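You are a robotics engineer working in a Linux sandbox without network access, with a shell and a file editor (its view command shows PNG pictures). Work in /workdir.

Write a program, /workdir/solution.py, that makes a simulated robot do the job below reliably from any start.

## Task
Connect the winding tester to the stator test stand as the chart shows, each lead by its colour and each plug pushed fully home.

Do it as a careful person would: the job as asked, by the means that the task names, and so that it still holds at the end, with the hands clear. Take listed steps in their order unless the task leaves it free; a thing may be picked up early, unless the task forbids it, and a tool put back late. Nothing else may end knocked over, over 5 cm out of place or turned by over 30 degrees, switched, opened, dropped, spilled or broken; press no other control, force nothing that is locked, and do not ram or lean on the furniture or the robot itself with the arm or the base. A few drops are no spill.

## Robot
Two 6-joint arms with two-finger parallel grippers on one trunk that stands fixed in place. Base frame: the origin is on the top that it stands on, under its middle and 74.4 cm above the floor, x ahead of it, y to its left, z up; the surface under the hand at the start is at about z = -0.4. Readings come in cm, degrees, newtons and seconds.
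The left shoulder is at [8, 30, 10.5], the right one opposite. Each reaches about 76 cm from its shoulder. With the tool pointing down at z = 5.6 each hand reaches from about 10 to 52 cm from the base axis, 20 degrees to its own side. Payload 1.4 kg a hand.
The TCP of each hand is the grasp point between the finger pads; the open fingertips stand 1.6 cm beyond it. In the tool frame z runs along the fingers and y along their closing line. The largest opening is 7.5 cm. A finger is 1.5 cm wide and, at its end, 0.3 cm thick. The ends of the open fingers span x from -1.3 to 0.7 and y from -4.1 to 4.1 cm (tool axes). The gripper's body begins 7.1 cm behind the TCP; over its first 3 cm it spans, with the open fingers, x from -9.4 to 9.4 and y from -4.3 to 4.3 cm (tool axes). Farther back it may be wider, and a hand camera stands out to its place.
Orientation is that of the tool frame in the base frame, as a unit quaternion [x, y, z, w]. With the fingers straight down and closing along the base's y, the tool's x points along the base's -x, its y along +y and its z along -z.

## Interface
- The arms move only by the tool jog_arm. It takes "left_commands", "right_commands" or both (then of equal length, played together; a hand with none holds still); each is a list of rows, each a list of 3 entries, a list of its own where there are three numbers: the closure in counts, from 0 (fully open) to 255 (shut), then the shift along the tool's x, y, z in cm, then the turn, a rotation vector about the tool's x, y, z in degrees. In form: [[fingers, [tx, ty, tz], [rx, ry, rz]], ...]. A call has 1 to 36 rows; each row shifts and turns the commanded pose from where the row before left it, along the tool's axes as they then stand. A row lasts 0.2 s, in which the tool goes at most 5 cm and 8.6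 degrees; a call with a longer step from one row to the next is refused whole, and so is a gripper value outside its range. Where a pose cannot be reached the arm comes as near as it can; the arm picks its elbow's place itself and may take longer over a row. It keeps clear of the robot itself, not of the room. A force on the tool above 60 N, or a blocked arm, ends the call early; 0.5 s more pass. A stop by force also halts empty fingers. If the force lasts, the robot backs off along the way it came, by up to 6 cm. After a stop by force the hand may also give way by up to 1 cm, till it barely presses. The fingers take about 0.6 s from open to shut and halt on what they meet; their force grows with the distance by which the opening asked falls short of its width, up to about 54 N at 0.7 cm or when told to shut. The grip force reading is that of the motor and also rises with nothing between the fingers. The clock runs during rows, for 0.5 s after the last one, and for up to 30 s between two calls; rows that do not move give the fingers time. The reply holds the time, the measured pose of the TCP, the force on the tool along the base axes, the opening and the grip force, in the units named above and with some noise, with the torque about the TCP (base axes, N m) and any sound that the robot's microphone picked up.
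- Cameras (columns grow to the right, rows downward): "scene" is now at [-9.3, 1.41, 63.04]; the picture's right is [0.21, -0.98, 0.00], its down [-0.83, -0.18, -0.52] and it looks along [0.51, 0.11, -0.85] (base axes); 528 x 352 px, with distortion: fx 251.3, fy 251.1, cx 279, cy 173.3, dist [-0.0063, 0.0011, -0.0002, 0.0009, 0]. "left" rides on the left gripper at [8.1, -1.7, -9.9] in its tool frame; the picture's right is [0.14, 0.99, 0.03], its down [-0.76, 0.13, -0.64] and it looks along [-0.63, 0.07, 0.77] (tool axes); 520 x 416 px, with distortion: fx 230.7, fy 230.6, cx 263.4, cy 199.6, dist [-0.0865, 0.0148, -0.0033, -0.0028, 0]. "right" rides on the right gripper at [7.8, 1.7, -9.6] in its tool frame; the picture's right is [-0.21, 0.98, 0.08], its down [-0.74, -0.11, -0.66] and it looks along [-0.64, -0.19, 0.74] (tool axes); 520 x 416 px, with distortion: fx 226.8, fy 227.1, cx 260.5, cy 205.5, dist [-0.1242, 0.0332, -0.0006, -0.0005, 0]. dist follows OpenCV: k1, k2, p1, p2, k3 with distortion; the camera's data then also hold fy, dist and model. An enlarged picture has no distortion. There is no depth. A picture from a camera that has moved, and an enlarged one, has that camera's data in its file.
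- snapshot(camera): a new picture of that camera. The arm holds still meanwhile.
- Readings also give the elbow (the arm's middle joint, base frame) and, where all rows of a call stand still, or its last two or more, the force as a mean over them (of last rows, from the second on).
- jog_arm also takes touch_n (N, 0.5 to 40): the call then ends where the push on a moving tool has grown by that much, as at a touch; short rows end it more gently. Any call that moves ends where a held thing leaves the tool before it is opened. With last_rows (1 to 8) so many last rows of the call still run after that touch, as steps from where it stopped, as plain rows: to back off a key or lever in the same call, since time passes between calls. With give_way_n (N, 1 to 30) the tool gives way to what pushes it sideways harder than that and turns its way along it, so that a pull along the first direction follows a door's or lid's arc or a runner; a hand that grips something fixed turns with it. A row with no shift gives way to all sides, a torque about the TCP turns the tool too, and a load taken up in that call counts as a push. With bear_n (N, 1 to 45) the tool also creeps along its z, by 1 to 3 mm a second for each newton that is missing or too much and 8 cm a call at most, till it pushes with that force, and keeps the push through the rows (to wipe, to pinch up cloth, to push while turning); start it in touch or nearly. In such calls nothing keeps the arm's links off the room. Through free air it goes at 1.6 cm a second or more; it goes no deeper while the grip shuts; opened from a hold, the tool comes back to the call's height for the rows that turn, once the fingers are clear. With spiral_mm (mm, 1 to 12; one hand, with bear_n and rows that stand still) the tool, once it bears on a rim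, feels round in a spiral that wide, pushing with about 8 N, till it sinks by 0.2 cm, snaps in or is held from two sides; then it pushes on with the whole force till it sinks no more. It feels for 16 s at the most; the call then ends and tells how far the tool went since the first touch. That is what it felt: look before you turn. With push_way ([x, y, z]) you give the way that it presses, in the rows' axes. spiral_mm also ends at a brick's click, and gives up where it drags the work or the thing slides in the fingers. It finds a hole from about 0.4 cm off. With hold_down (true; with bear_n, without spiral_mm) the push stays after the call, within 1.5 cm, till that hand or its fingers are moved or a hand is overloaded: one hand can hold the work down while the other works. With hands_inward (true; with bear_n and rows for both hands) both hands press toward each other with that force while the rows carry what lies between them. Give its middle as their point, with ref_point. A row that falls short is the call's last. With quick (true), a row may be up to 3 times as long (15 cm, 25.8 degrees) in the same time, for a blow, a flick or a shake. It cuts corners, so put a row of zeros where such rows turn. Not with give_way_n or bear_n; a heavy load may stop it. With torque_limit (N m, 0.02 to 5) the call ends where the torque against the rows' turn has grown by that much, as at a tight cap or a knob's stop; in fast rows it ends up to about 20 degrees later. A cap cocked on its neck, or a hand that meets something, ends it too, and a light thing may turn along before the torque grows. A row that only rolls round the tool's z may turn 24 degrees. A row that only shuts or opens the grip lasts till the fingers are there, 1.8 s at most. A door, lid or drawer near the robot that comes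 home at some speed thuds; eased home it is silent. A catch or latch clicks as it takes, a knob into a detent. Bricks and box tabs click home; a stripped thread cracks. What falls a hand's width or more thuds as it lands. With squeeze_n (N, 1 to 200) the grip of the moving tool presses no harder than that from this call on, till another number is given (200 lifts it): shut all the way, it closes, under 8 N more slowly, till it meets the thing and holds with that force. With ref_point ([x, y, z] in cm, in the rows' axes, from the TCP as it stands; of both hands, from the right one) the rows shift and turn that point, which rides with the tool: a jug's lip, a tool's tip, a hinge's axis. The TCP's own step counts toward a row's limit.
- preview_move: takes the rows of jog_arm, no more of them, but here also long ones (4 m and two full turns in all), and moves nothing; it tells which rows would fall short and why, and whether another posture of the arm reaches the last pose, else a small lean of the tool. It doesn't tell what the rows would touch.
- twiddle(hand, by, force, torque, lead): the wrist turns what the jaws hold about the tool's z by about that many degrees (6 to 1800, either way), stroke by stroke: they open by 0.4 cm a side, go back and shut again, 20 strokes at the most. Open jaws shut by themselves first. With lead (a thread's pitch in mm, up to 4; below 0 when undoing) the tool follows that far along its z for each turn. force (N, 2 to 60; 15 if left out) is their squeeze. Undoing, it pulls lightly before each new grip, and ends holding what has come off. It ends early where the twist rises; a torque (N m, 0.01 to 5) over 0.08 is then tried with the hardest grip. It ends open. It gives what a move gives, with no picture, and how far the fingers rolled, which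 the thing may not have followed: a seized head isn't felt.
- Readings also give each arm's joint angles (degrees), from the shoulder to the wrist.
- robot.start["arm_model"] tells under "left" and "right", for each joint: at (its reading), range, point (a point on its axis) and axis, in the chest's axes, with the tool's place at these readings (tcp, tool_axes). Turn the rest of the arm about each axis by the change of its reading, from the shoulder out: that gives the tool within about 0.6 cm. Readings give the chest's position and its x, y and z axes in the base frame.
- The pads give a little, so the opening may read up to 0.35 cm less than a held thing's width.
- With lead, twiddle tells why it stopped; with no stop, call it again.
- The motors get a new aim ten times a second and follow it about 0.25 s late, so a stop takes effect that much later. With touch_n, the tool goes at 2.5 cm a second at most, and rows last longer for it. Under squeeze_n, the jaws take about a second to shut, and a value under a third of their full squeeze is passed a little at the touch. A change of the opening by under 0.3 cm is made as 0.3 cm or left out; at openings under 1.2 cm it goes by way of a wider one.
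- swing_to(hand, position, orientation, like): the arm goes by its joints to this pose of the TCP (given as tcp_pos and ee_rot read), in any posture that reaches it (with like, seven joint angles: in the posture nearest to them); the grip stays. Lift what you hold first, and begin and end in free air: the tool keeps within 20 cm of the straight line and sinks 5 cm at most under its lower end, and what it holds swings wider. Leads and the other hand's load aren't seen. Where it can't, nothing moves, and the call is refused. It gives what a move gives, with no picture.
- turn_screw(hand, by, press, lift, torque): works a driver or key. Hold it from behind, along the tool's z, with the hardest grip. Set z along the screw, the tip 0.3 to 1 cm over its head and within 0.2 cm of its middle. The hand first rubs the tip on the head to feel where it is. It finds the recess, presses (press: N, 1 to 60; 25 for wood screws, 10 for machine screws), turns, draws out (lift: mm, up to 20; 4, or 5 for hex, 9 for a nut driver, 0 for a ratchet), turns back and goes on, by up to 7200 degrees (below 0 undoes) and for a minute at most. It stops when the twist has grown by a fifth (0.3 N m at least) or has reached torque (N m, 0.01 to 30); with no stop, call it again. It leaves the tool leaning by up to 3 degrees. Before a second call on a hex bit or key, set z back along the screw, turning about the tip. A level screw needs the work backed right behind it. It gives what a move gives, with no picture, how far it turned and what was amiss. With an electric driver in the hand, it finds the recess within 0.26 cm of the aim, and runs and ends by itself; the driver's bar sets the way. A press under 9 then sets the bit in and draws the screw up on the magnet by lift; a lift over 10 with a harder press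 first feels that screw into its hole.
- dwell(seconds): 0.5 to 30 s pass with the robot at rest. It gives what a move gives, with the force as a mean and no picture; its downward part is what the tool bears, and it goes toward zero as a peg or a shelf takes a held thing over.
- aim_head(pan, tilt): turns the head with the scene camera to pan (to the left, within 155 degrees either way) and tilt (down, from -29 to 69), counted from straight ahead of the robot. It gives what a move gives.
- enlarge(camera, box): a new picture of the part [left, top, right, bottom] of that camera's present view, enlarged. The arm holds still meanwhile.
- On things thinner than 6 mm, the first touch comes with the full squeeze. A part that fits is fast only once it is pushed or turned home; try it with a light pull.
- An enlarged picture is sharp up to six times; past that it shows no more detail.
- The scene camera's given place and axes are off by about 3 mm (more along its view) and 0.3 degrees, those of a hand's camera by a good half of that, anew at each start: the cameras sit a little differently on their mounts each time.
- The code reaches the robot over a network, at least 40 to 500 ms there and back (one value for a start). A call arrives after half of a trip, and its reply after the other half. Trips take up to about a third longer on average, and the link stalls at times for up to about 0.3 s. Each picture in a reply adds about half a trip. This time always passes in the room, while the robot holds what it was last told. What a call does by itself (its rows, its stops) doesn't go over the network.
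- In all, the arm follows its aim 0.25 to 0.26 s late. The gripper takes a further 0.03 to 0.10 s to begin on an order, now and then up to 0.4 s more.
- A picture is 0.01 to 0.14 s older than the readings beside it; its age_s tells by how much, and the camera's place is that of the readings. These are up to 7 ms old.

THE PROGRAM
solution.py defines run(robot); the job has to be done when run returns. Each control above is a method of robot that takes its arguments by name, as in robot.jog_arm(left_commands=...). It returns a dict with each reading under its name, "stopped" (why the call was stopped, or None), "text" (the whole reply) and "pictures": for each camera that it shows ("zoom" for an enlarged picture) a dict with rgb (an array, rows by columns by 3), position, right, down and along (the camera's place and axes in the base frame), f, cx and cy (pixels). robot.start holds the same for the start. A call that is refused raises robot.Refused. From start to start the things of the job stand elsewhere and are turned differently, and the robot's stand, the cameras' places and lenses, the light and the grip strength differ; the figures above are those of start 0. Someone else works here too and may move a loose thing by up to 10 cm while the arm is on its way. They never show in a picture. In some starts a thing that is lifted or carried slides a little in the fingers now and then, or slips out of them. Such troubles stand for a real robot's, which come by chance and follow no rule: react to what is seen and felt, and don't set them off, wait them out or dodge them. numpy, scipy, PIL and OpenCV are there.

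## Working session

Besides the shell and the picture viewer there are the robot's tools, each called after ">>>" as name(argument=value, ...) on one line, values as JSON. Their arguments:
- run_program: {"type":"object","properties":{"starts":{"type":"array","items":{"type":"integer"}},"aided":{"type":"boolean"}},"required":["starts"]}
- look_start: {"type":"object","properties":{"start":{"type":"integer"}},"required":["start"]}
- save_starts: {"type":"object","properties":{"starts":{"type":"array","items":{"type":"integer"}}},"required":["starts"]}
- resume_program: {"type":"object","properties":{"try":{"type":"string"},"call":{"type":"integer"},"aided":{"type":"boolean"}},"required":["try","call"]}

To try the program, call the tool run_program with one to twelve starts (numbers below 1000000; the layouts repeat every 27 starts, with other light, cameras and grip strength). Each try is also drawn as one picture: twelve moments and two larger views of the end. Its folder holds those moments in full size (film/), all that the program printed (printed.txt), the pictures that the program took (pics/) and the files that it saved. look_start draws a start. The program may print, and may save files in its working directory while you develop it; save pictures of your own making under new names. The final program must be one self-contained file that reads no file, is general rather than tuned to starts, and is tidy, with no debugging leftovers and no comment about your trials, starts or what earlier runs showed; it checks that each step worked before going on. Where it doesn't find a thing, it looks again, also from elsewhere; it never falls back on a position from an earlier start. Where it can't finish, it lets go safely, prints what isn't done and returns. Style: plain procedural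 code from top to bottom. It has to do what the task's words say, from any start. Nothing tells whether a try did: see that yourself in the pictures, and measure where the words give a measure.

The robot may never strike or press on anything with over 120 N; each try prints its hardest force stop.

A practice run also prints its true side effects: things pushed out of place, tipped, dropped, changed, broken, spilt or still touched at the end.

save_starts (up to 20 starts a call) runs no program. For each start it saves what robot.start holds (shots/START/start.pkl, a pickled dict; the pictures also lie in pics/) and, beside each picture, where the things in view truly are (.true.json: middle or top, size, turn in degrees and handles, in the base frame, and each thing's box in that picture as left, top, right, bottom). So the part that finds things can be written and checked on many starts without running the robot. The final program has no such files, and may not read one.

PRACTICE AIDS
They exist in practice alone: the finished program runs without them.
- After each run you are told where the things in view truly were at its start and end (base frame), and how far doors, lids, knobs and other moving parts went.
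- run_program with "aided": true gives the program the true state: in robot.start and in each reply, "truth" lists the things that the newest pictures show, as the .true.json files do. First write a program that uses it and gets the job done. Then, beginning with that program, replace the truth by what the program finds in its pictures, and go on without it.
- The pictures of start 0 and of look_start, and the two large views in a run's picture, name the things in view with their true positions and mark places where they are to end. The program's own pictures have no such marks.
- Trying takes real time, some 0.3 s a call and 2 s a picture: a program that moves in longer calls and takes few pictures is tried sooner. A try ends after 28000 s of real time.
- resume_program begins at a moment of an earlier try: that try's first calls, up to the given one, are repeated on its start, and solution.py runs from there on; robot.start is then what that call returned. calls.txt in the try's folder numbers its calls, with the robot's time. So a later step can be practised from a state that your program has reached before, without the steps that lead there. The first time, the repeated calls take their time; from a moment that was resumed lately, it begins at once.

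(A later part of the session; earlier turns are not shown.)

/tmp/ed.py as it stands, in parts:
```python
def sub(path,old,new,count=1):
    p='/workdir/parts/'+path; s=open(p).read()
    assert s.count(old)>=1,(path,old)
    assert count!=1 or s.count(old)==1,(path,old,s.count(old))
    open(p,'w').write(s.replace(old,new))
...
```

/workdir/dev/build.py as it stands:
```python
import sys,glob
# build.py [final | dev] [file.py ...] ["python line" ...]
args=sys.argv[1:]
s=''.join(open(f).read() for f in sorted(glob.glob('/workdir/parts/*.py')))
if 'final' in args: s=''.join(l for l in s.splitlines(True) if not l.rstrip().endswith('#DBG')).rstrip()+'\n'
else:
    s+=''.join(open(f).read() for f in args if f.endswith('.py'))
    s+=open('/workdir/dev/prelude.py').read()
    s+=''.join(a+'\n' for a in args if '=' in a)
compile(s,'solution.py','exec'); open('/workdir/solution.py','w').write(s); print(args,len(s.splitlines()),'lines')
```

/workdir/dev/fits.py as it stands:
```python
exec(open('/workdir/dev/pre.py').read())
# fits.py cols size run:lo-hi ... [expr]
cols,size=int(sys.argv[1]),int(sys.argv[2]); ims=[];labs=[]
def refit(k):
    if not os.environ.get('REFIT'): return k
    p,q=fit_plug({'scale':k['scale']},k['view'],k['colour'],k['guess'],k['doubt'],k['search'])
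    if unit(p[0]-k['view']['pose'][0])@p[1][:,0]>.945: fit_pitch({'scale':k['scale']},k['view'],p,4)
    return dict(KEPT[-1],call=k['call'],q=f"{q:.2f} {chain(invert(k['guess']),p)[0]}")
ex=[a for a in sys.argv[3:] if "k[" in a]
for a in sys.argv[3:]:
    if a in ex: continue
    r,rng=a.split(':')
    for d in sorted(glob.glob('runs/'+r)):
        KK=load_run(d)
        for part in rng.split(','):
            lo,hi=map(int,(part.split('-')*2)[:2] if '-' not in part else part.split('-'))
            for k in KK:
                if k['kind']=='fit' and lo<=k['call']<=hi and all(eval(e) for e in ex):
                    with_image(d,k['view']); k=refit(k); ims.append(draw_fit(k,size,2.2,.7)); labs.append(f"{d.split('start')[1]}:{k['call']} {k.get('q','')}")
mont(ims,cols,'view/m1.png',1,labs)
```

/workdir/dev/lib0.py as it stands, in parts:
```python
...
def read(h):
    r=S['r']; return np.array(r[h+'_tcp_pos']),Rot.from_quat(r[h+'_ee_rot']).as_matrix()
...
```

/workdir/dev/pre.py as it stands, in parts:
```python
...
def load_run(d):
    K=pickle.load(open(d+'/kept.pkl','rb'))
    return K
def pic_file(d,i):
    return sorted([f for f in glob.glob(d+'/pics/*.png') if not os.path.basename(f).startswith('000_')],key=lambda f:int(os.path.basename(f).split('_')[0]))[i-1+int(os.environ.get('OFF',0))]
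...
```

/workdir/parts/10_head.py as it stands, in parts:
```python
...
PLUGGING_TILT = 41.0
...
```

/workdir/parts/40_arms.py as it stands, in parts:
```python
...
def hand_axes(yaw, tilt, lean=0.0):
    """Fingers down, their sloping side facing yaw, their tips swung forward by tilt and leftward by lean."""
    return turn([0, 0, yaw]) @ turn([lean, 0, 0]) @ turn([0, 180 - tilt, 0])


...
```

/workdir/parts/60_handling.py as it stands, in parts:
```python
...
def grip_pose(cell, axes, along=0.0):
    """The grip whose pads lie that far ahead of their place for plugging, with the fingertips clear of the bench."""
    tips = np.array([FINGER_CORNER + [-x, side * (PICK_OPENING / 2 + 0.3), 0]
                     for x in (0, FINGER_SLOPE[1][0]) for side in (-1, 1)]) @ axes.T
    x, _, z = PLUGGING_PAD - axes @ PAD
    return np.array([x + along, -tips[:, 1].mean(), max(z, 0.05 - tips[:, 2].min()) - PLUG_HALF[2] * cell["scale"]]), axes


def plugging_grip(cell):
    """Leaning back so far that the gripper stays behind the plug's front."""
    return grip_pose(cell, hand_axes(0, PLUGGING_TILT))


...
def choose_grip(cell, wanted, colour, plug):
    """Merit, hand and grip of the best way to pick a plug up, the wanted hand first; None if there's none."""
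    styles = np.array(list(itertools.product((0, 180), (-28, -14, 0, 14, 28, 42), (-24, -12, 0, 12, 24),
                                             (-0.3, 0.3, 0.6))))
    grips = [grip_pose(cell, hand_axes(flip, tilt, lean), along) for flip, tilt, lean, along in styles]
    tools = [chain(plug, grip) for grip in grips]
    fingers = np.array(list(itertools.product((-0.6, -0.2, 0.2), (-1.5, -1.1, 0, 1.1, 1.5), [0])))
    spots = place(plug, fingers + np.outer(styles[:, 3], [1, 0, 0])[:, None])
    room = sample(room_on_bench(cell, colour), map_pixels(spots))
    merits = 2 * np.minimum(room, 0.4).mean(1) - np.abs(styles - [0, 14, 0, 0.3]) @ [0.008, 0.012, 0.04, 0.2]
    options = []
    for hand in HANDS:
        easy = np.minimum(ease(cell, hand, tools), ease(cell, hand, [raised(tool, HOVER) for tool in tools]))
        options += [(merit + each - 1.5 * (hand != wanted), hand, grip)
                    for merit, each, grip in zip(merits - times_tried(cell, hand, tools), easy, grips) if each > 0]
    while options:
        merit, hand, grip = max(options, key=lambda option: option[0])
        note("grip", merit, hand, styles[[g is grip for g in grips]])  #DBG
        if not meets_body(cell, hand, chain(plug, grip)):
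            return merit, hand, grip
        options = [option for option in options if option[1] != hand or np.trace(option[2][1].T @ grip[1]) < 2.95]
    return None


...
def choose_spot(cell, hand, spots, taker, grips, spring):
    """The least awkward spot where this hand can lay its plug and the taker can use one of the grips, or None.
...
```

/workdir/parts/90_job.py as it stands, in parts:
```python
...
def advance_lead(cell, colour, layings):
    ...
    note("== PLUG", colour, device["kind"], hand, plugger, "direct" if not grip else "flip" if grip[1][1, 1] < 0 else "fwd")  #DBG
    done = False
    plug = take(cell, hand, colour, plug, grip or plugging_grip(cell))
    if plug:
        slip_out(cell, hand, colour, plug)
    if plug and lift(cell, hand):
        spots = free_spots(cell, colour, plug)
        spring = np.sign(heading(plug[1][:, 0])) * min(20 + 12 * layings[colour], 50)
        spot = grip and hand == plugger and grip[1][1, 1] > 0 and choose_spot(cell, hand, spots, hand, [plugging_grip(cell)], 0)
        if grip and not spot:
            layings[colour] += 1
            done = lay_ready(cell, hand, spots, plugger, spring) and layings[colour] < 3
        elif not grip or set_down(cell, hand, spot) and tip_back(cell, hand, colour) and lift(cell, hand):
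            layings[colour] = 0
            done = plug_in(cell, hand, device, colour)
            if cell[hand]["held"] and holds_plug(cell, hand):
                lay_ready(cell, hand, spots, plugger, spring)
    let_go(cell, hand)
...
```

```bash
cd /workdir && R=$(ls runs | tail -1); echo $R; grep -E "== |rel |pivot|held|pitch|!!|FAIL|Error" runs/$R/log.txt | sed -E 's/  +/ /g; s/ [0-9]+s\]/]/' | cut -c1-110; OFF=1 python3 dev/fits.py 5 300 "$R:0-999" "k['doubt'][3]<1"
```

```text
028_start7
[11] == PIV blue left
[21] rel [-0.03 0.1 0.49] 13.84 [-4.5, -0.2, -1.6]
[30] pivot 13.71 22.10 pad [ 0.04 -0.14 -0.26] grip 5.00 1.28
[31] rel [-0.03 -0. 0.1 ] 41.27 [3.9, -5.0, 6.2]
[33] held blue [ 0.54 -0.01 -0.28] 0.62 [-0.36 0.01 0. ]
[33] pitch 2.20 3.83 12.95
[33] !! ok True
[39] == PIV blue right
[49] rel [-0.05 0.27 0.87] -0.12 [-0.7, 0.2, 2.0]
[59] pivot 0.08 5.61 pad [ 0.06 0.11 -0.22] grip 4.40 1.28
[60] rel [-0.04 0. 0.14] 41.28 [0.3, 3.9, 2.9]
[62] held blue [ 0.48 0.17 -0.26] 0.78 [-0.32 -0.17 0.02]
[62] pitch 0.60 10.63 13.41
[62] !! ok True
[78] == PIV green right
[88] rel [0.06 0.09 0.43] 13.89 [-2.2, -1.3, 0.4]
[97] pivot 13.81 6.09 pad [ 0.09 -0.05 -0.37] grip 5.10 1.28
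[98] rel [0.06 0. 0.01] 40.90 [2.6, 3.9, 3.3]
[100] held green [-0.15 0.19 -0.18] 0.85 [ 0.41 -0.19 -0.19]
[100] pitch -1.90 8.71 14.49
[100] !! ok True
[106] == PIV green left
[116] rel [ 0.08 -0.01 0.33] 13.92 [0.3, 0.5, -0.7]
[126] pivot 13.71 11.86 pad [-0. 0.06 -0.23] grip 4.90 1.28
[127] rel [ 0.08 -0. 0.15] 40.49 [2.0, -5.1, 4.1]
[129] held green [ 0.18 -0.08 -0.13] 0.88 [ 0.1 0.08 -0.09]
[129] pitch 2.20 8.73 11.85
[129] !! ok True
[145] == PIV black right
[154] rel [0.05 0.16 0.48] -13.97 [3.8, 2.0, 0.5]
[177] pivot -14.14 17.09 pad [ 0.01 0.16 -0.06] grip 4.80 1.28
[178] rel [0.05 0. 0.32] 40.74 [-5.1, -2.8, 9.3]
[180] held black [-0.13 0.12 0.13] 0.43 [ 0.39 -0.12 -0.19]
[180] pitch 3.30 11.81 16.64
[180] !! ok True
[186] == PIV black left
[188] TAKE FAILED unseen
[200] == PIV red left
[208] rel [-0.07 -0.07 0.47] 13.83 [-1.0, 0.9, 2.9]
[216] pivot 13.14 36.39 pad [-0.06 0. -0.23] grip 5.20 1.30
[217] rel [-0.07 0. 0.16] 40.49 [-1.2, -2.3, -0.5]
[219] held red [ 0.09 -0.08 -0.13] 0.81 [ 0.05 0.08 -0.09]
[219] pitch -1.70 6.77 11.88
[219] !! ok True
[225] == PIV red right
[233] rel [ 0.47 -0.12 0.05] -27.88 [-2.1, -0.3, 0.0]
[244] pivot -28.09 15.05 pad [-0.12 -0. -0.26] grip 5.10 1.28
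[245] rel [ 0.47 -0. 0.1 ] 39.94 [2.0, 2.3, 3.8]
[247] held red [-0.17 0.2 0. ] 0.82 [ 0.85 -0.2 -0.26]
[247] pitch 0.90 7.97 13.21
[247] !! ok False
[263] == PIV yellow right
[272] rel [ 0.12 -0.03 0.33] 14.00 [0.7, 0.4, 0.2]
[281] pivot 13.56 -1.42 pad [-0.24 0.01 -0.22] grip 4.60 1.28
[282] rel [0.12 0. 0.16] 40.01 [-0.2, 2.3, 6.3]
[284] held yellow [-0.07 0.22 -0.08] 0.67 [ 0.4 -0.22 -0.13]
[284] pitch 6.00 2.04 7.83
[284] !! ok True
[290] == PIV yellow left
[300] rel [-0.1 0.03 0.43] -0.04 [2.4, -1.0, 2.3]
[310] pivot -0.26 8.05 pad [-0.05 0.13 -0.22] grip 5.70 1.30
[311] rel [-0.1 0. 0.14] 40.52 [1.9, -3.7, 3.3]
[313] held yellow [ 0.17 -0.08 -0.16] 0.75 [-0.06 0.08 -0.07]
[313] pitch 2.50 1.45 4.85
[313] !! ok True
```

View /workdir/view/m1.png

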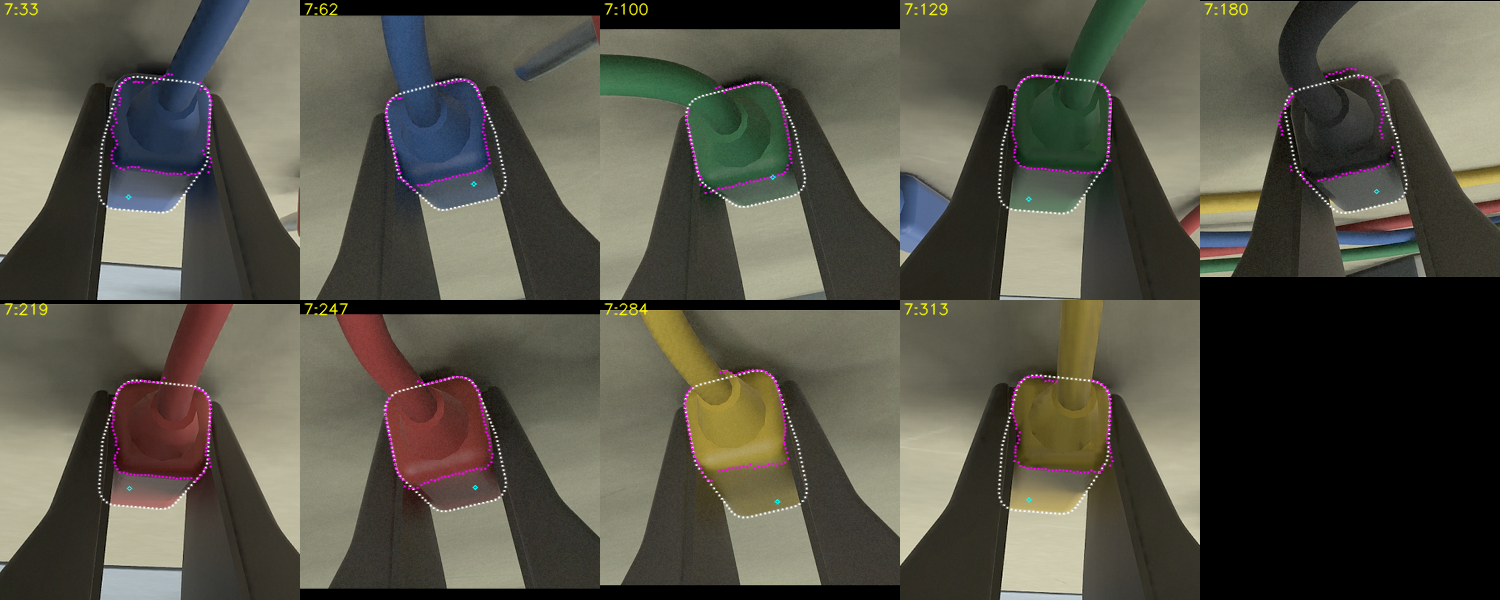

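```bash
cd /workdir && python3 - <<'E'
exec(open('/workdir/dev/ed.py').read())
sub('60_handling.py','(-0.3, 0.3, 0.6))))','(-0.4, 0, 0.3))))')
sub('90_job.py','''        spot = grip and hand == plugger and grip[1][1, 1] > 0 and choose_spot(cell, hand, spots, hand, [plugging_grip(cell)], 0)
''','''        spot = (grip and hand == plugger and grip[1][1, 1] > 0
                and choose_spot(cell, hand, spots, hand, [grip_pose(cell, hand_axes(0, PLUGGING_TILT + 5))], 0))
''')
E
bash dev/lg.sh 028_start7 143 189 "pivot|held|pitch|rel"; OFF=1 python3 dev/fits.py 2 400 "028_start7:188" "k['pose'][0][2]>-9" ; python3 - <<'E'
import os; os.environ['OFF']='1'
exec(open('/workdir/dev/pre.py').read())
k=[k for k in load_run('runs/028_start7') if k['call']==188][0]; a=cv2.imread(pic_file('runs/028_start7',k['view']['id']))
M=[cv2.resize(cv2.imread(f),(int(1100*a.shape[0]/600),a.shape[0]))[:,:520] for f in sorted(glob.glob('runs/028_start7/map_*'))[2:4]]
cv2.imwrite('view/m1.png',np.hstack([a]+M))
E
```

```text
[143 228s] candidate black [28. 38.3 0.09] 32.45 1.26 0.61
[144 228s] candidate black [16.32 -7. 0.09] -53.60 1.25 0.67
[144 228s] grip 1.46 right [[ 0. -14. 0. 0.3]]
[145 228s] == PIV black right
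[147 236s] sight black 2.00 0 0 off [-0.13 0.08 -0.1 ] [-3.11 -0.06 0.6 ] 0.85
[151 241s] sight black 0.80 0 0 off [ 0.01 -0.01 0.05] [-3.48 -0.19 -0.11] 0.85
[154 244s] sight black 0.50 0 0 off [-0. -0.02 0.01] [-3.73 -0.26 0.01] 0.84
[157 248s] spot [18. -6. 0.05] 30.00 2.16 1.00
[180 277s] !! ok True
[185 286s] grip 1.80 left [[ 0. 14. 0. 0.3]]
[186 286s] == PIV black left
[188 288s] sight black 2.00 0 0 off [0. 0. 0.] [0. 0. 0.] 0.00
[188 288s] sight black 2.00 30 0 off [ 0. 0. -0.] [-0. -0. 0.] 0.00
[188 288s] sight black 2.00 -30 0 off [ 0. 0. -0.] [ 0. -0. -0.] 0.00
[188 288s] sight black 2.00 0 15 off [ 0. -0. -0.] [ 0. -0. 0.] 0.00
[188 288s] sight black 2.00 0 -15 off [-0. 0. 0.] [ 0. 0. -0.] 0.00
[188 288s] TAKE FAILED unseen
```

View /workdir/view/m1.png

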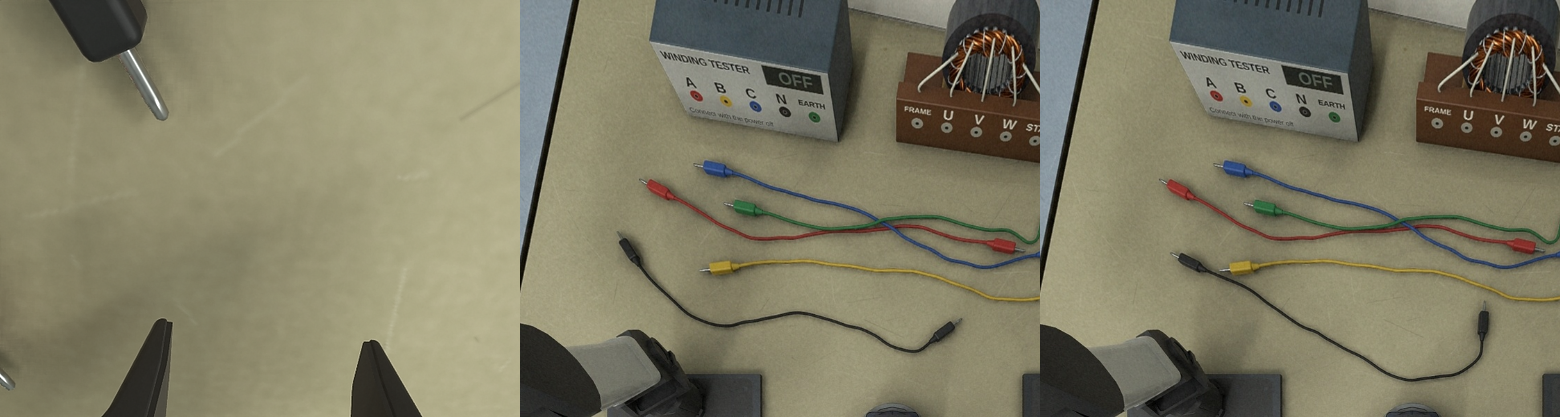

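```bash
cd /workdir
python3 dev/build.py
```

```text
[] 2037 lines
```

>>> run_program(starts=[2,6,8,9,10,12])

```text
start 2: the program ran to its end; ended at 2075 s after 1201 calls; force stops 0; side effects: none; picture: runs/029_start2/film.png
truly, at the start (base frame, cm): red test lead middle [31.4, 12.7, 0.3]; red plug middle [29.0, 37.0, 0.6], turned -92.0 degrees; red plug middle [27.9, -11.6, 0.5], turned -19.0 degrees; yellow test lead middle [23.1, -2.8, 0.1]; yellow plug middle [20.5, 22.5, 0.5], turned -49.0 degrees; yellow plug middle [19.8, -28.6, 0.5], turned 129.0 degrees; blue test lead middle [40.1, -7.3, 0.1]; blue plug middle [45.5, 17.1, 0.5], turned -72.0 degrees; blue plug middle [35.1, -32.7, 0.5], turned 64.0 degrees; black test lead middle [24.8, 13.8, 0.2]; black plug middle [37.0, 36.8, 0.5], turned -158.0 degrees; black plug middle [12.6, -9.2, 0.5], turned -15.0 degrees; green test lead middle [38.3, -1.0, 0.2]; green plug middle [39.0, 23.4, 0.5], turned -36.0 degrees; green plug middle [27.2, -20.2, 0.5], turned 65.0 degrees; stator test stand middle [47.5, -15.2, 6.7], turned -97.0 degrees
truly, at the end (base frame, cm): red test lead middle [29.9, 5.5, 0.8]; red plug middle [41.8, 17.8, 0.5], turned -122.0 degrees; red plug middle [41.2, -10.0, 3.6], turned 94.0 degrees; yellow test lead middle [29.2, -2.5, 1.5]; yellow plug middle [43.0, 10.6, 3.7], turned -91.0 degrees; yellow plug middle [40.6, -14.1, 3.6], turned 132.0 degrees; blue test lead middle [35.4, -0.3, 1.1]; blue plug middle [44.8, 7.0, 3.6], turned 97.0 degrees; blue plug middle [39.9, -18.2, 3.6], turned -99.0 degrees; black test lead middle [28.7, 2.0, 1.1]; black plug middle [45.6, 2.9, 3.6], turned 32.0 degrees; black plug middle [36.0, 1.5,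 1.2], turned -2.0 degrees; green test lead middle [37.9, -3.9, 1.5]; green plug middle [46.4, -1.1, 3.6], turned 99.0 degrees; green plug middle [41.9, -5.9, 3.6], turned 114.0 degrees; phase separator middle [32.4, 59.9, 4.3], turned -105.0 degrees
Not done: the red lead is not home in the tester.
Not done: the yellow lead is not home in the tester.
Not done: the black lead is not home in the stand.

start 6: the program ran to its end; ended at 1834 s after 1282 calls; force stops 0; side effects: none; picture: runs/029_start6/film.png
truly, at the start (base frame, cm): red test lead middle [29.5, -15.1, -0.4]; red plug middle [30.2, 11.0, -0.2], turned -136.0 degrees; red plug middle [28.2, -41.2, -0.2], turned 4.0 degrees; yellow test lead middle [15.1, -3.3, -0.6]; yellow plug middle [13.7, 20.4, -0.2], turned -57.0 degrees; yellow plug middle [15.2, -26.9, -0.2], turned -55.0 degrees; blue test lead middle [37.9, -7.1, -0.6]; blue plug middle [39.7, 19.0, -0.2], turned -160.0 degrees; blue plug middle [36.3, -33.1, -0.2], turned -9.0 degrees; black test lead middle [25.9, -7.1, -0.6]; black plug middle [20.4, 16.4, -0.2], turned 177.0 degrees; black plug middle [25.5, -29.0, -0.2], turned 17.0 degrees; green test lead middle [27.2, -6.6, -0.2]; green plug middle [25.4, 17.8, -0.2], turned -93.0 degrees; green plug middle [30.9, -29.9, -0.2], turned -150.0 degrees; stator test stand middle [47.0, -24.9, 6.2], turned -87.0 degrees
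truly, at the end (base frame, cm): red test lead middle [32.2, -5.5, 0.8]; red plug middle [44.8, 11.5, 3.0], turned -61.0 degrees; red plug middle [40.4, -20.6, 3.0], turned -101.0 degrees; yellow test lead middle [24.9, -5.1, 0.1]; yellow plug middle [44.7, 7.2, 3.0], turned -5.0 degrees; yellow plug middle [15.4, -27.9, -0.2], turned 162.0 degrees; blue test lead middle [29.3, -9.2, 0.0]; blue plug middle [45.2, 3.0, 3.0], turned -58.0 degrees; blue plug middle [33.6, -30.6, -0.2], turned -173.0 degrees; black test lead middle [32.0, -16.6, 0.9]; black plug middle [45.4, -1.2, 3.0], turned 80.0 degrees; black plug middle [40.6, -33.4, 3.0], turned 120.0 degrees; green test lead middle [32.1, -8.7, 1.5]; green plug middle [45.7, -5.5, 3.0], turned 86.0 degrees; green plug middle [40.4, -16.4, 3.0], turned -139.0 degrees; phase separator middle [22.8, 43.5, 3.9], turned -93.0 degrees
Not done: the yellow lead is not home in the tester.
Not done: the yellow lead is not home in the stand.
Not done: the blue lead is not home in the stand.

start 8: the program ran to its end; ended at 1550 s after 1018 calls; force stops 0; side effects: none; picture: runs/029_start8/film.png
truly, at the start (base frame, cm): red test lead middle [30.9, 1.4, 0.0]; red plug middle [38.0, 26.5, 0.4], turned 152.0 degrees; red plug middle [22.6, -23.4, 0.7], turned -20.0 degrees; yellow test lead middle [19.9, 6.7, -0.1]; yellow plug middle [31.3, 25.4, 0.4], turned -82.0 degrees; yellow plug middle [13.2, -16.4, 0.4], turned -97.0 degrees; blue test lead middle [34.2, -7.2, -0.1]; blue plug middle [42.6, 15.9, 0.4], turned 180.0 degrees; blue plug middle [28.0, -31.7, 0.4], turned -121.0 degrees; black test lead middle [27.6, -4.2, -0.1]; black plug middle [31.9, 21.5, 0.4], turned 120.0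 degrees; black plug middle [19.2, -28.8, 0.4], turned 76.0 degrees; green test lead middle [30.3, -6.9, 0.0]; green plug middle [36.8, 18.4, 0.4], turned 138.0 degrees; green plug middle [25.5, -32.0, 0.4], turned -83.0 degrees; stator test stand middle [45.1, -21.8, 6.9], turned -110.0 degrees
truly, at the end (base frame, cm): red test lead middle [35.0, 3.4, 1.2]; red plug middle [50.9, 16.6, 3.6], turned 72.0 degrees; red plug middle [39.6, -15.3, 3.6], turned -138.0 degrees; yellow test lead middle [27.2, 3.8, 0.7]; yellow plug middle [49.5, 12.3, 3.6], turned -11.0 degrees; yellow plug middle [13.4, -16.8, 0.4], turned 137.0 degrees; blue test lead middle [32.6, -4.2, 1.2]; blue plug middle [48.9, 8.1, 3.6], turned 70.0 degrees; blue plug middle [36.8, -23.6, 3.6], turned 78.0 degrees; black test lead middle [28.7, 1.4, 0.6]; black plug middle [47.8, 3.9, 3.6], turned 48.0 degrees; black plug middle [23.3, -19.4, 0.4], turned -131.0 degrees; green test lead middle [29.3, 0.6, 0.6]; green plug middle [42.1, -1.3, 0.5], turned 114.0 degrees; green plug middle [27.4, -20.2, 0.4], turned -72.0 degrees; phase separator middle [26.0, 53.4, 4.4], turned -102.0 degrees
Not done: the yellow lead is not home in the tester.
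Not done: the yellow lead is not home in the stand.
Not done: the black lead is not home in the tester.
Not done: the black lead is not home in the stand.
Not done: the green lead is not home in the tester.
Not done: the green lead is not home in the stand.

start 9: the program ran to its end; ended at 1733 s after 1175 calls; force stops 0; side effects: none; picture: runs/029_start9/film.png
truly, at the start (base frame, cm): red test lead middle [34.6, -3.5, 0.1]; red plug middle [30.8, 21.7, 0.6], turned -128.0 degrees; red plug middle [39.9, -28.8, 0.6], turned 31.0 degrees; yellow test lead middle [33.6, -18.3, 0.1]; yellow plug middle [22.8, 5.3, 0.6], turned -140.0 degrees; yellow plug middle [48.7, -37.6, 0.6], turned 35.0 degrees; blue test lead middle [41.5, 4.5, 0.1]; blue plug middle [38.0, 30.1, 0.6], turned -93.0 degrees; blue plug middle [47.8, -19.1, 0.6], turned 7.0 degrees; black test lead middle [22.2, 2.1, 0.1]; black plug middle [15.6, 27.2, 0.6], turned 114.0 degrees; black plug middle [32.7, -21.8, 0.6], turned 148.0 degrees; green test lead middle [38.7, -2.3, 0.1]; green plug middle [34.7, 23.3, 0.6], turned 73.0 degrees; green plug middle [43.2, -26.8, 0.6], turned -103.0 degrees; winding tester middle [49.1, 12.2, 5.4], turned -76.0 degrees
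truly, at the end (base frame, cm): red test lead middle [28.8, 2.1, 0.9]; red plug middle [40.8, 19.1, 3.8], turned 75.0 degrees; red plug middle [31.9, -4.4, 0.6], turned -9.0 degrees; yellow test lead middle [35.2, -5.1, 1.8]; yellow plug middle [41.9, 14.9, 3.8], turned -2.0 degrees; yellow plug middle [47.0, -16.5, 3.8], turned -86.0 degrees; blue test lead middle [27.9, -4.4, 1.1]; blue plug middle [42.8, 10.6, 3.8], turned 95.0 degrees; blue plug middle [35.8, -20.9, 0.7], turned -29.0 degrees; black test lead middle [22.1, 1.9, 0.1]; black plug middle [15.6, 27.1, 0.6], turned 114.0 degrees; black plug middle [32.5, -21.9, 0.6], turned 142.0 degrees; green test lead middle [37.4, -5.4, 1.3]; green plug middle [44.8, 2.2, 3.8], turned 103.0 degrees; green plug middle [42.1, -27.9, 0.6], turned -169.0 degrees; phase separator middle [16.4, 49.6, 4.6], turned -77.0 degrees
Not done: the red lead is not home in the stand.
Not done: the blue lead is not home in the stand.
Not done: the black lead is not home in the stand.
Not done: the black lead is not home in the tester.
Not done: the green lead is not home in the stand.
Not done: the green lead is not home in the tester.

start 10: the program ran to its end; ended at 1357 s after 1066 calls; force stops 0; side effects: none; picture: runs/029_start10/film.png
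truly, at the start (base frame, cm): red test lead middle [23.8, -9.5, -0.3]; red plug middle [32.0, 13.7, 0.1], turned -81.0 degrees; red plug middle [21.2, -34.4, 0.1], turned -169.0 degrees; yellow test lead middle [20.4, -9.9, -0.3]; yellow plug middle [20.1, 13.9, 0.1], turned -41.0 degrees; blue test lead middle [37.5, 4.8, 0.2]; blue plug middle [37.7, 29.6, 0.2], turned -91.0 degrees; blue plug middle [36.7, -20.9, 0.1], turned 176.0 degrees; black test lead middle [37.3, 4.6, -0.1]; black plug middle [42.1, 30.1, 0.1], turned 99.0 degrees; black plug middle [28.9, -19.7, 0.1], turned -145.0 degrees; green test lead middle [33.2, -8.8, -0.3]; green plug middle [36.7, 16.8, 0.1], turned -82.0 degrees; green plug middle [29.6, -34.5, 0.1], turned -60.0 degrees; stator test stand middle [46.9, -15.9, 6.5], turned -101.0 degrees; winding tester middle [51.3, 11.5, 4.9], turned -92.0 degrees
truly, at the end (base frame, cm): red test lead middle [31.2, 7.0, 1.3]; red plug middle [44.1, 20.2, 3.3], turned 76.0 degrees; red plug middle [40.6, -10.5, 3.3], turned -129.0 degrees; yellow test lead middle [30.5, 2.6, 1.3]; yellow plug middle [44.0, 15.9, 3.3], turned 45.0 degrees; yellow plug middle [39.9, -14.6, 3.3], turned 158.0 degrees; blue test lead middle [30.7, -2.0, 1.7]; blue plug middle [43.8, 11.7, 3.3], turned 84.0 degrees; blue plug middle [39.2, -18.8, 3.3], turned -100.0 degrees; black test lead middle [30.8, -5.1, 1.1]; black plug middle [43.7, 7.5, 3.3], turned 21.0 degrees; black plug middle [38.4, -23.0, 3.3], turned 133.0 degrees; green test lead middle [32.8, 2.7, 1.4]; green plug middle [43.6, 3.2, 3.3], turned 82.0 degrees; green plug middle [41.3, -6.3, 3.3], turned 85.0 degrees; phase separator middle [30.1, 54.2, 4.2], turned -100.0 degrees

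start 12: the program ran to its end; ended at 1496 s after 1032 calls; force stops 0; side effects: none; picture: runs/029_start12/film.png
truly, at the start (base frame, cm): red test lead middle [32.6, -4.5, -0.7]; red plug middle [37.0, 19.6, -0.3], turned -1.0 degrees; red plug middle [29.3, -29.5, -0.3], turned -55.0 degrees; yellow test lead middle [24.0, -13.7, -0.7]; yellow plug middle [21.3, 11.5, -0.3], turned -41.0 degrees; yellow plug middle [21.9, -38.9, -0.3], turned -174.0 degrees; blue test lead middle [41.6, -0.7, -0.7]; blue plug middle [46.0, 24.9, -0.3], turned -164.0 degrees; blue plug middle [37.2, -26.3, -0.3], turned -14.0 degrees; black test lead middle [24.0, 2.6, -0.6]; black plug middle [25.0, 27.9, -0.3], turned -55.0 degrees; black plug middle [19.0, -22.2, -0.3], turned 162.0 degrees; green test lead middle [35.6, -18.4, -0.7]; green plug middle [36.5, 6.7, -0.3], turned -18.0 degrees; green plug middle [32.4, -43.4, -0.3], turned 81.0 degrees; stator test stand middle [48.5, -26.9, 5.8], turned -98.0 degrees
truly, at the end (base frame, cm): red test lead middle [34.6, -2.1, 0.9]; red plug middle [46.4, 12.6, 2.7], turned -50.0 degrees; red plug middle [42.0, -21.8, 2.8], turned -149.0 degrees; yellow test lead middle [33.6, -8.0, 0.9]; yellow plug middle [45.7, 8.6, 2.8], turned -101.0 degrees; yellow plug middle [41.3, -25.8, 2.8], turned -105.0 degrees; blue test lead middle [34.9, -9.8, 0.5]; blue plug middle [44.9, 4.6, 2.7], turned -97.0 degrees; blue plug middle [40.8, -29.9, 2.7], turned -99.0 degrees; black test lead middle [32.6, -14.1, 1.0]; black plug middle [44.2, 0.6, 2.7], turned -91.0 degrees; black plug middle [40.2, -33.9, 2.7], turned -106.0 degrees; green test lead middle [31.5, -9.6, 0.4]; green plug middle [43.5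, -3.4, 2.7], turned 61.0 degrees; green plug middle [42.6, -17.8, 2.7], turned -109.0 degrees; phase separator middle [29.5, 47.4, 3.6], turned -97.0 degrees
```

```bash
cd /workdir; python3 dev/sum.py 029
```

```text
## 2 [7/10 t:-3.4,-8.4,23 s:0.4,0.1,-2] | 64 blu>s rrfw s24 | 147 blu>t llfw s24 | 242 gre>t lldi s24 | 316 gre>s llfw s26 | 413 bla>t lldi s22 | 481 bla>s rrfl <492:laid> | 518 bla>s rrfw <562:beside 4> <567:laid> SETB(l2f1) | 592 bla>s rrfw TF1.60@601 SETB | 615 bla>s rrfw TF1.56@626 SETB | 638 TUG black left 23. 10. 1. <648:tugged 0.23> | 663 red>t lldi <723:slid 28 0.40> hold@28 <735:slid 4 0.90>  FALSE last@4(0.87) SETB(l3f1) | 761 AGAIN red tester <775:slid 4 1.10> hold@4 <787:slid 4 0.90>  FALSE last@4(1.05) SETB | 816 red>s lldi s26 <889:no way red 1> | 889 TUG red left 48. 27. 1. <899:tugged 0.21> <900:the arm can't take that pose from th> SETB | 912 TUG red left 42. 21. 1. <922:tugged 0.23> | 937 yel>s rrfw SETB | 977 yel>s rrdi s18 | 1040 yel>t llfw <1092:slid 6 0.70> hold@6 <1110:slid 8 0.30>  FALSE last@8(0.36) SETB(l3f1) <1142:seek yellow> <1158:no way yellow 1> | 1158 TUG yellow left 44. 20. 1. <1168:tugged 0.23> SETB | 1180 TUG yellow left 38. 12. 1. <1190:tugged 0.25> END 1201 2070s
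## 6 [7/10 t:2.4,0.1,3 s:1.0,0.3,-2] | 64 blu>t llfw SETB | 104 blu>t lldi <155:slipped 20>  FALSE last@20(1.31) SETB(l4f1) | 168 AGAIN blue tester s28 | 220 blu>s rrfw SETB | 255 TUG blue right 31. -26. 1. <264:tugged 0.25> | 279 red>s rrdi <320:slid 18 0.60> hold@18 s20 | 377 red>t llfw SETB | 415 red>t lldi <461:slipped 20>  FALSE last@20(1.08) SETB(l1f1) | 474 AGAIN red tester s26 | 526 gre>s rrfw <586:slid 14 0.60> hold@14 s14 | 637 gre>t llfw SETB | 675 gre>t lldi <753:slid 4 0.50> hold@4 s20 f6 | 818 bla>s rrdi <858:slid 12 0.30> hold@12 s14 | 914 bla>t llfl <927:laid> | 950 bla>t llfw <1001:slid 6 0.60> hold@6 <1035:slid 22 0.30>  FALSE last@22(1.15) SETB(l4f1) | 1061 AGAIN black tester hold@6 s20 | 1138 yel>t rrfw SETB | 1178 yel>t rrfw hold@6 <1256:slid 20 0.40>  FALSE last@20(1.25) SETB(l2f1) END 1282 1832s
## 8 [4/10 t:6.2,-0.3,-5 s:0.4,-0.3,1] | 64 blu>s rrfw <108:slid 12 0.60> hold@12 s22 | 177 blu>t llfw SETB | 223 blu>t llfw s22 | 306 red>t lldi s22 | 370 red>s llfw hold@10 s24 | 496 gre>t llfw TFunseen@498 SETB | 511 gre>t llfw TF0.00@522 SETB | 538 gre>t llfw <548:slip 4.40> SETB | 583 TUG green right 28. -22. 1. <591:tugged 0.19> | 606 bla>t llfw <615:slip -2.30> <659:slid 14 2.10> hold@14 <671:slid 4 0.50>  FALSE last@4(0.97) SETB(l2f1) | 697 AGAIN black tester <711:slid 4 0.60> hold@4 <742:slid 20 0.40>  FALSE last@20(1.42) SETB | 768 AGAIN black tester <784:slid 6 0.50> hold@6 <816:slid 20 0.40>  FALSE last@20(1.15) SETB | 842 TUG black right 23. -22. 1. <851:tugged 0.14> | 866 yel>t lldi <905:slid 6 0.50> hold@6 <929:slid 12 0.40>  FALSE last@12(0.96) SETB(l3f1) | 955 AGAIN yellow tester <971:slid 6 0.80> hold@6 <992:slid 10 0.30>  FALSE last@10(1.08) SETB END 1018 1547s
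## 9 [4/10 s:0.0,0.0,-0 t:1.3,0.3,0] | 63 blu>t llfw SETB | 100 blu>t lldi hold@28 <172:meet the other arm; short by 0.7 cm >  FALSE last@4(1.49) SETB(l4f1) | 200 AGAIN blue tester <234:slid 24 0.70> hold@24 s16 | 290 blu>s rrfw SETB | 327 TUG blue right 31. -25. 1. <337:tugged 0.21> | 352 yel>s rrdi <404:slipped 22>  FALSE last@22(1.1) SETB(l1f1) | 417 AGAIN yellow stand s20 | 461 yel>t llfl <474:laid> | 498 yel>t lldi <545:slid 22 0.50> hold@22 s24 | 611 gre>t rrfw <677:slid 18 0.40> hold@18 <696:meet the other arm; short by 0.3 cm >  FALSE last@8(1.24) SETB(l4f1) | 724 AGAIN green tester hold@16 <769:meet the other arm; short by 0.6 cm >  FALSE last@8(1.09) SETB | 797 AGAIN green tester hold@16 <842:meet the other arm; short by 0.6 cm >  FALSE last@8(1.11) SETB | 870 TUG green right 42. -16. 1. <875:tugged 0.00> | 890 red>t llfw <1001:laid> SETB(l21f10) | 1024 red>t lldi hold@16 s18 | 1128 red>s rrfw SETB END 1175 1731s
## 10 [10/10 t:0.0,-0.0,-0 s:0.3,-0.2,1] | 64 bla>t llfw s26 | 149 bla>s rrfl <162:laid> | 184 bla>s rrdi s16 | 244 blu>t lldi s20 | 301 blu>s rrfw <311:slip 2.40> <349:not held> <349:laid> SETB | 374 blu>s rrdi TF1.76@384 SETB | 398 blu>s rrfw TF1.75@408 SETB | 420 TUG blue left 28. -15. 1. | 432 gre>t llfw s18 | 508 gre>s llfw s16 | 586 red>t lldi s20 | 650 red>s lldi s16 | 720 yel>t llfl <732:laid> | 759 yel>t lldi s16 | 820 yel>s lldi s14 | 887 blu>s rrfw <897:slip 6.40> <904:SNAG [ 2 -2 1 4 -6 2.]> SETB <920:seek blue> <930:seek blue> <939:seek blue> <949:seek blue> <959:no way blue 0> | 959 TUG blue left 26. -10. 1. <969:tugged 0.18> SETB | 982 blu>s rrfw <993:slip 4.00> s22 END 1066 1355s
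## 12 [10/10 t:1.2,-0.2,0 s:0.0,-0.0,-0] | 64 blu>t llfw s20 | 141 blu>s rrfw SETB | 190 blu>s rrfw <199:slip -2.90> SETB | 226 blu>s rrfw <235:slip -3.50> s12 | 298 gre>s rrdi s14 | 362 gre>t llfl <370:slip -2.50> <373:laid> | 394 gre>t lldi s14 | 451 red>t lldi s24 | 518 red>s rrfw SETB | 565 red>s rrfw <574:slip -2.30> SETB | 601 red>s rrdi s18 | 662 yel>s rrdi s18 | 730 yel>t llfw s22 | 824 bla>t llfw s22 | 905 bla>s lrfw <918:NO SPOT> <918:laid> SETB | 934 bla>s rrfl <946:laid> | 970 bla>s rrdi s16 END 1032 1492s
```

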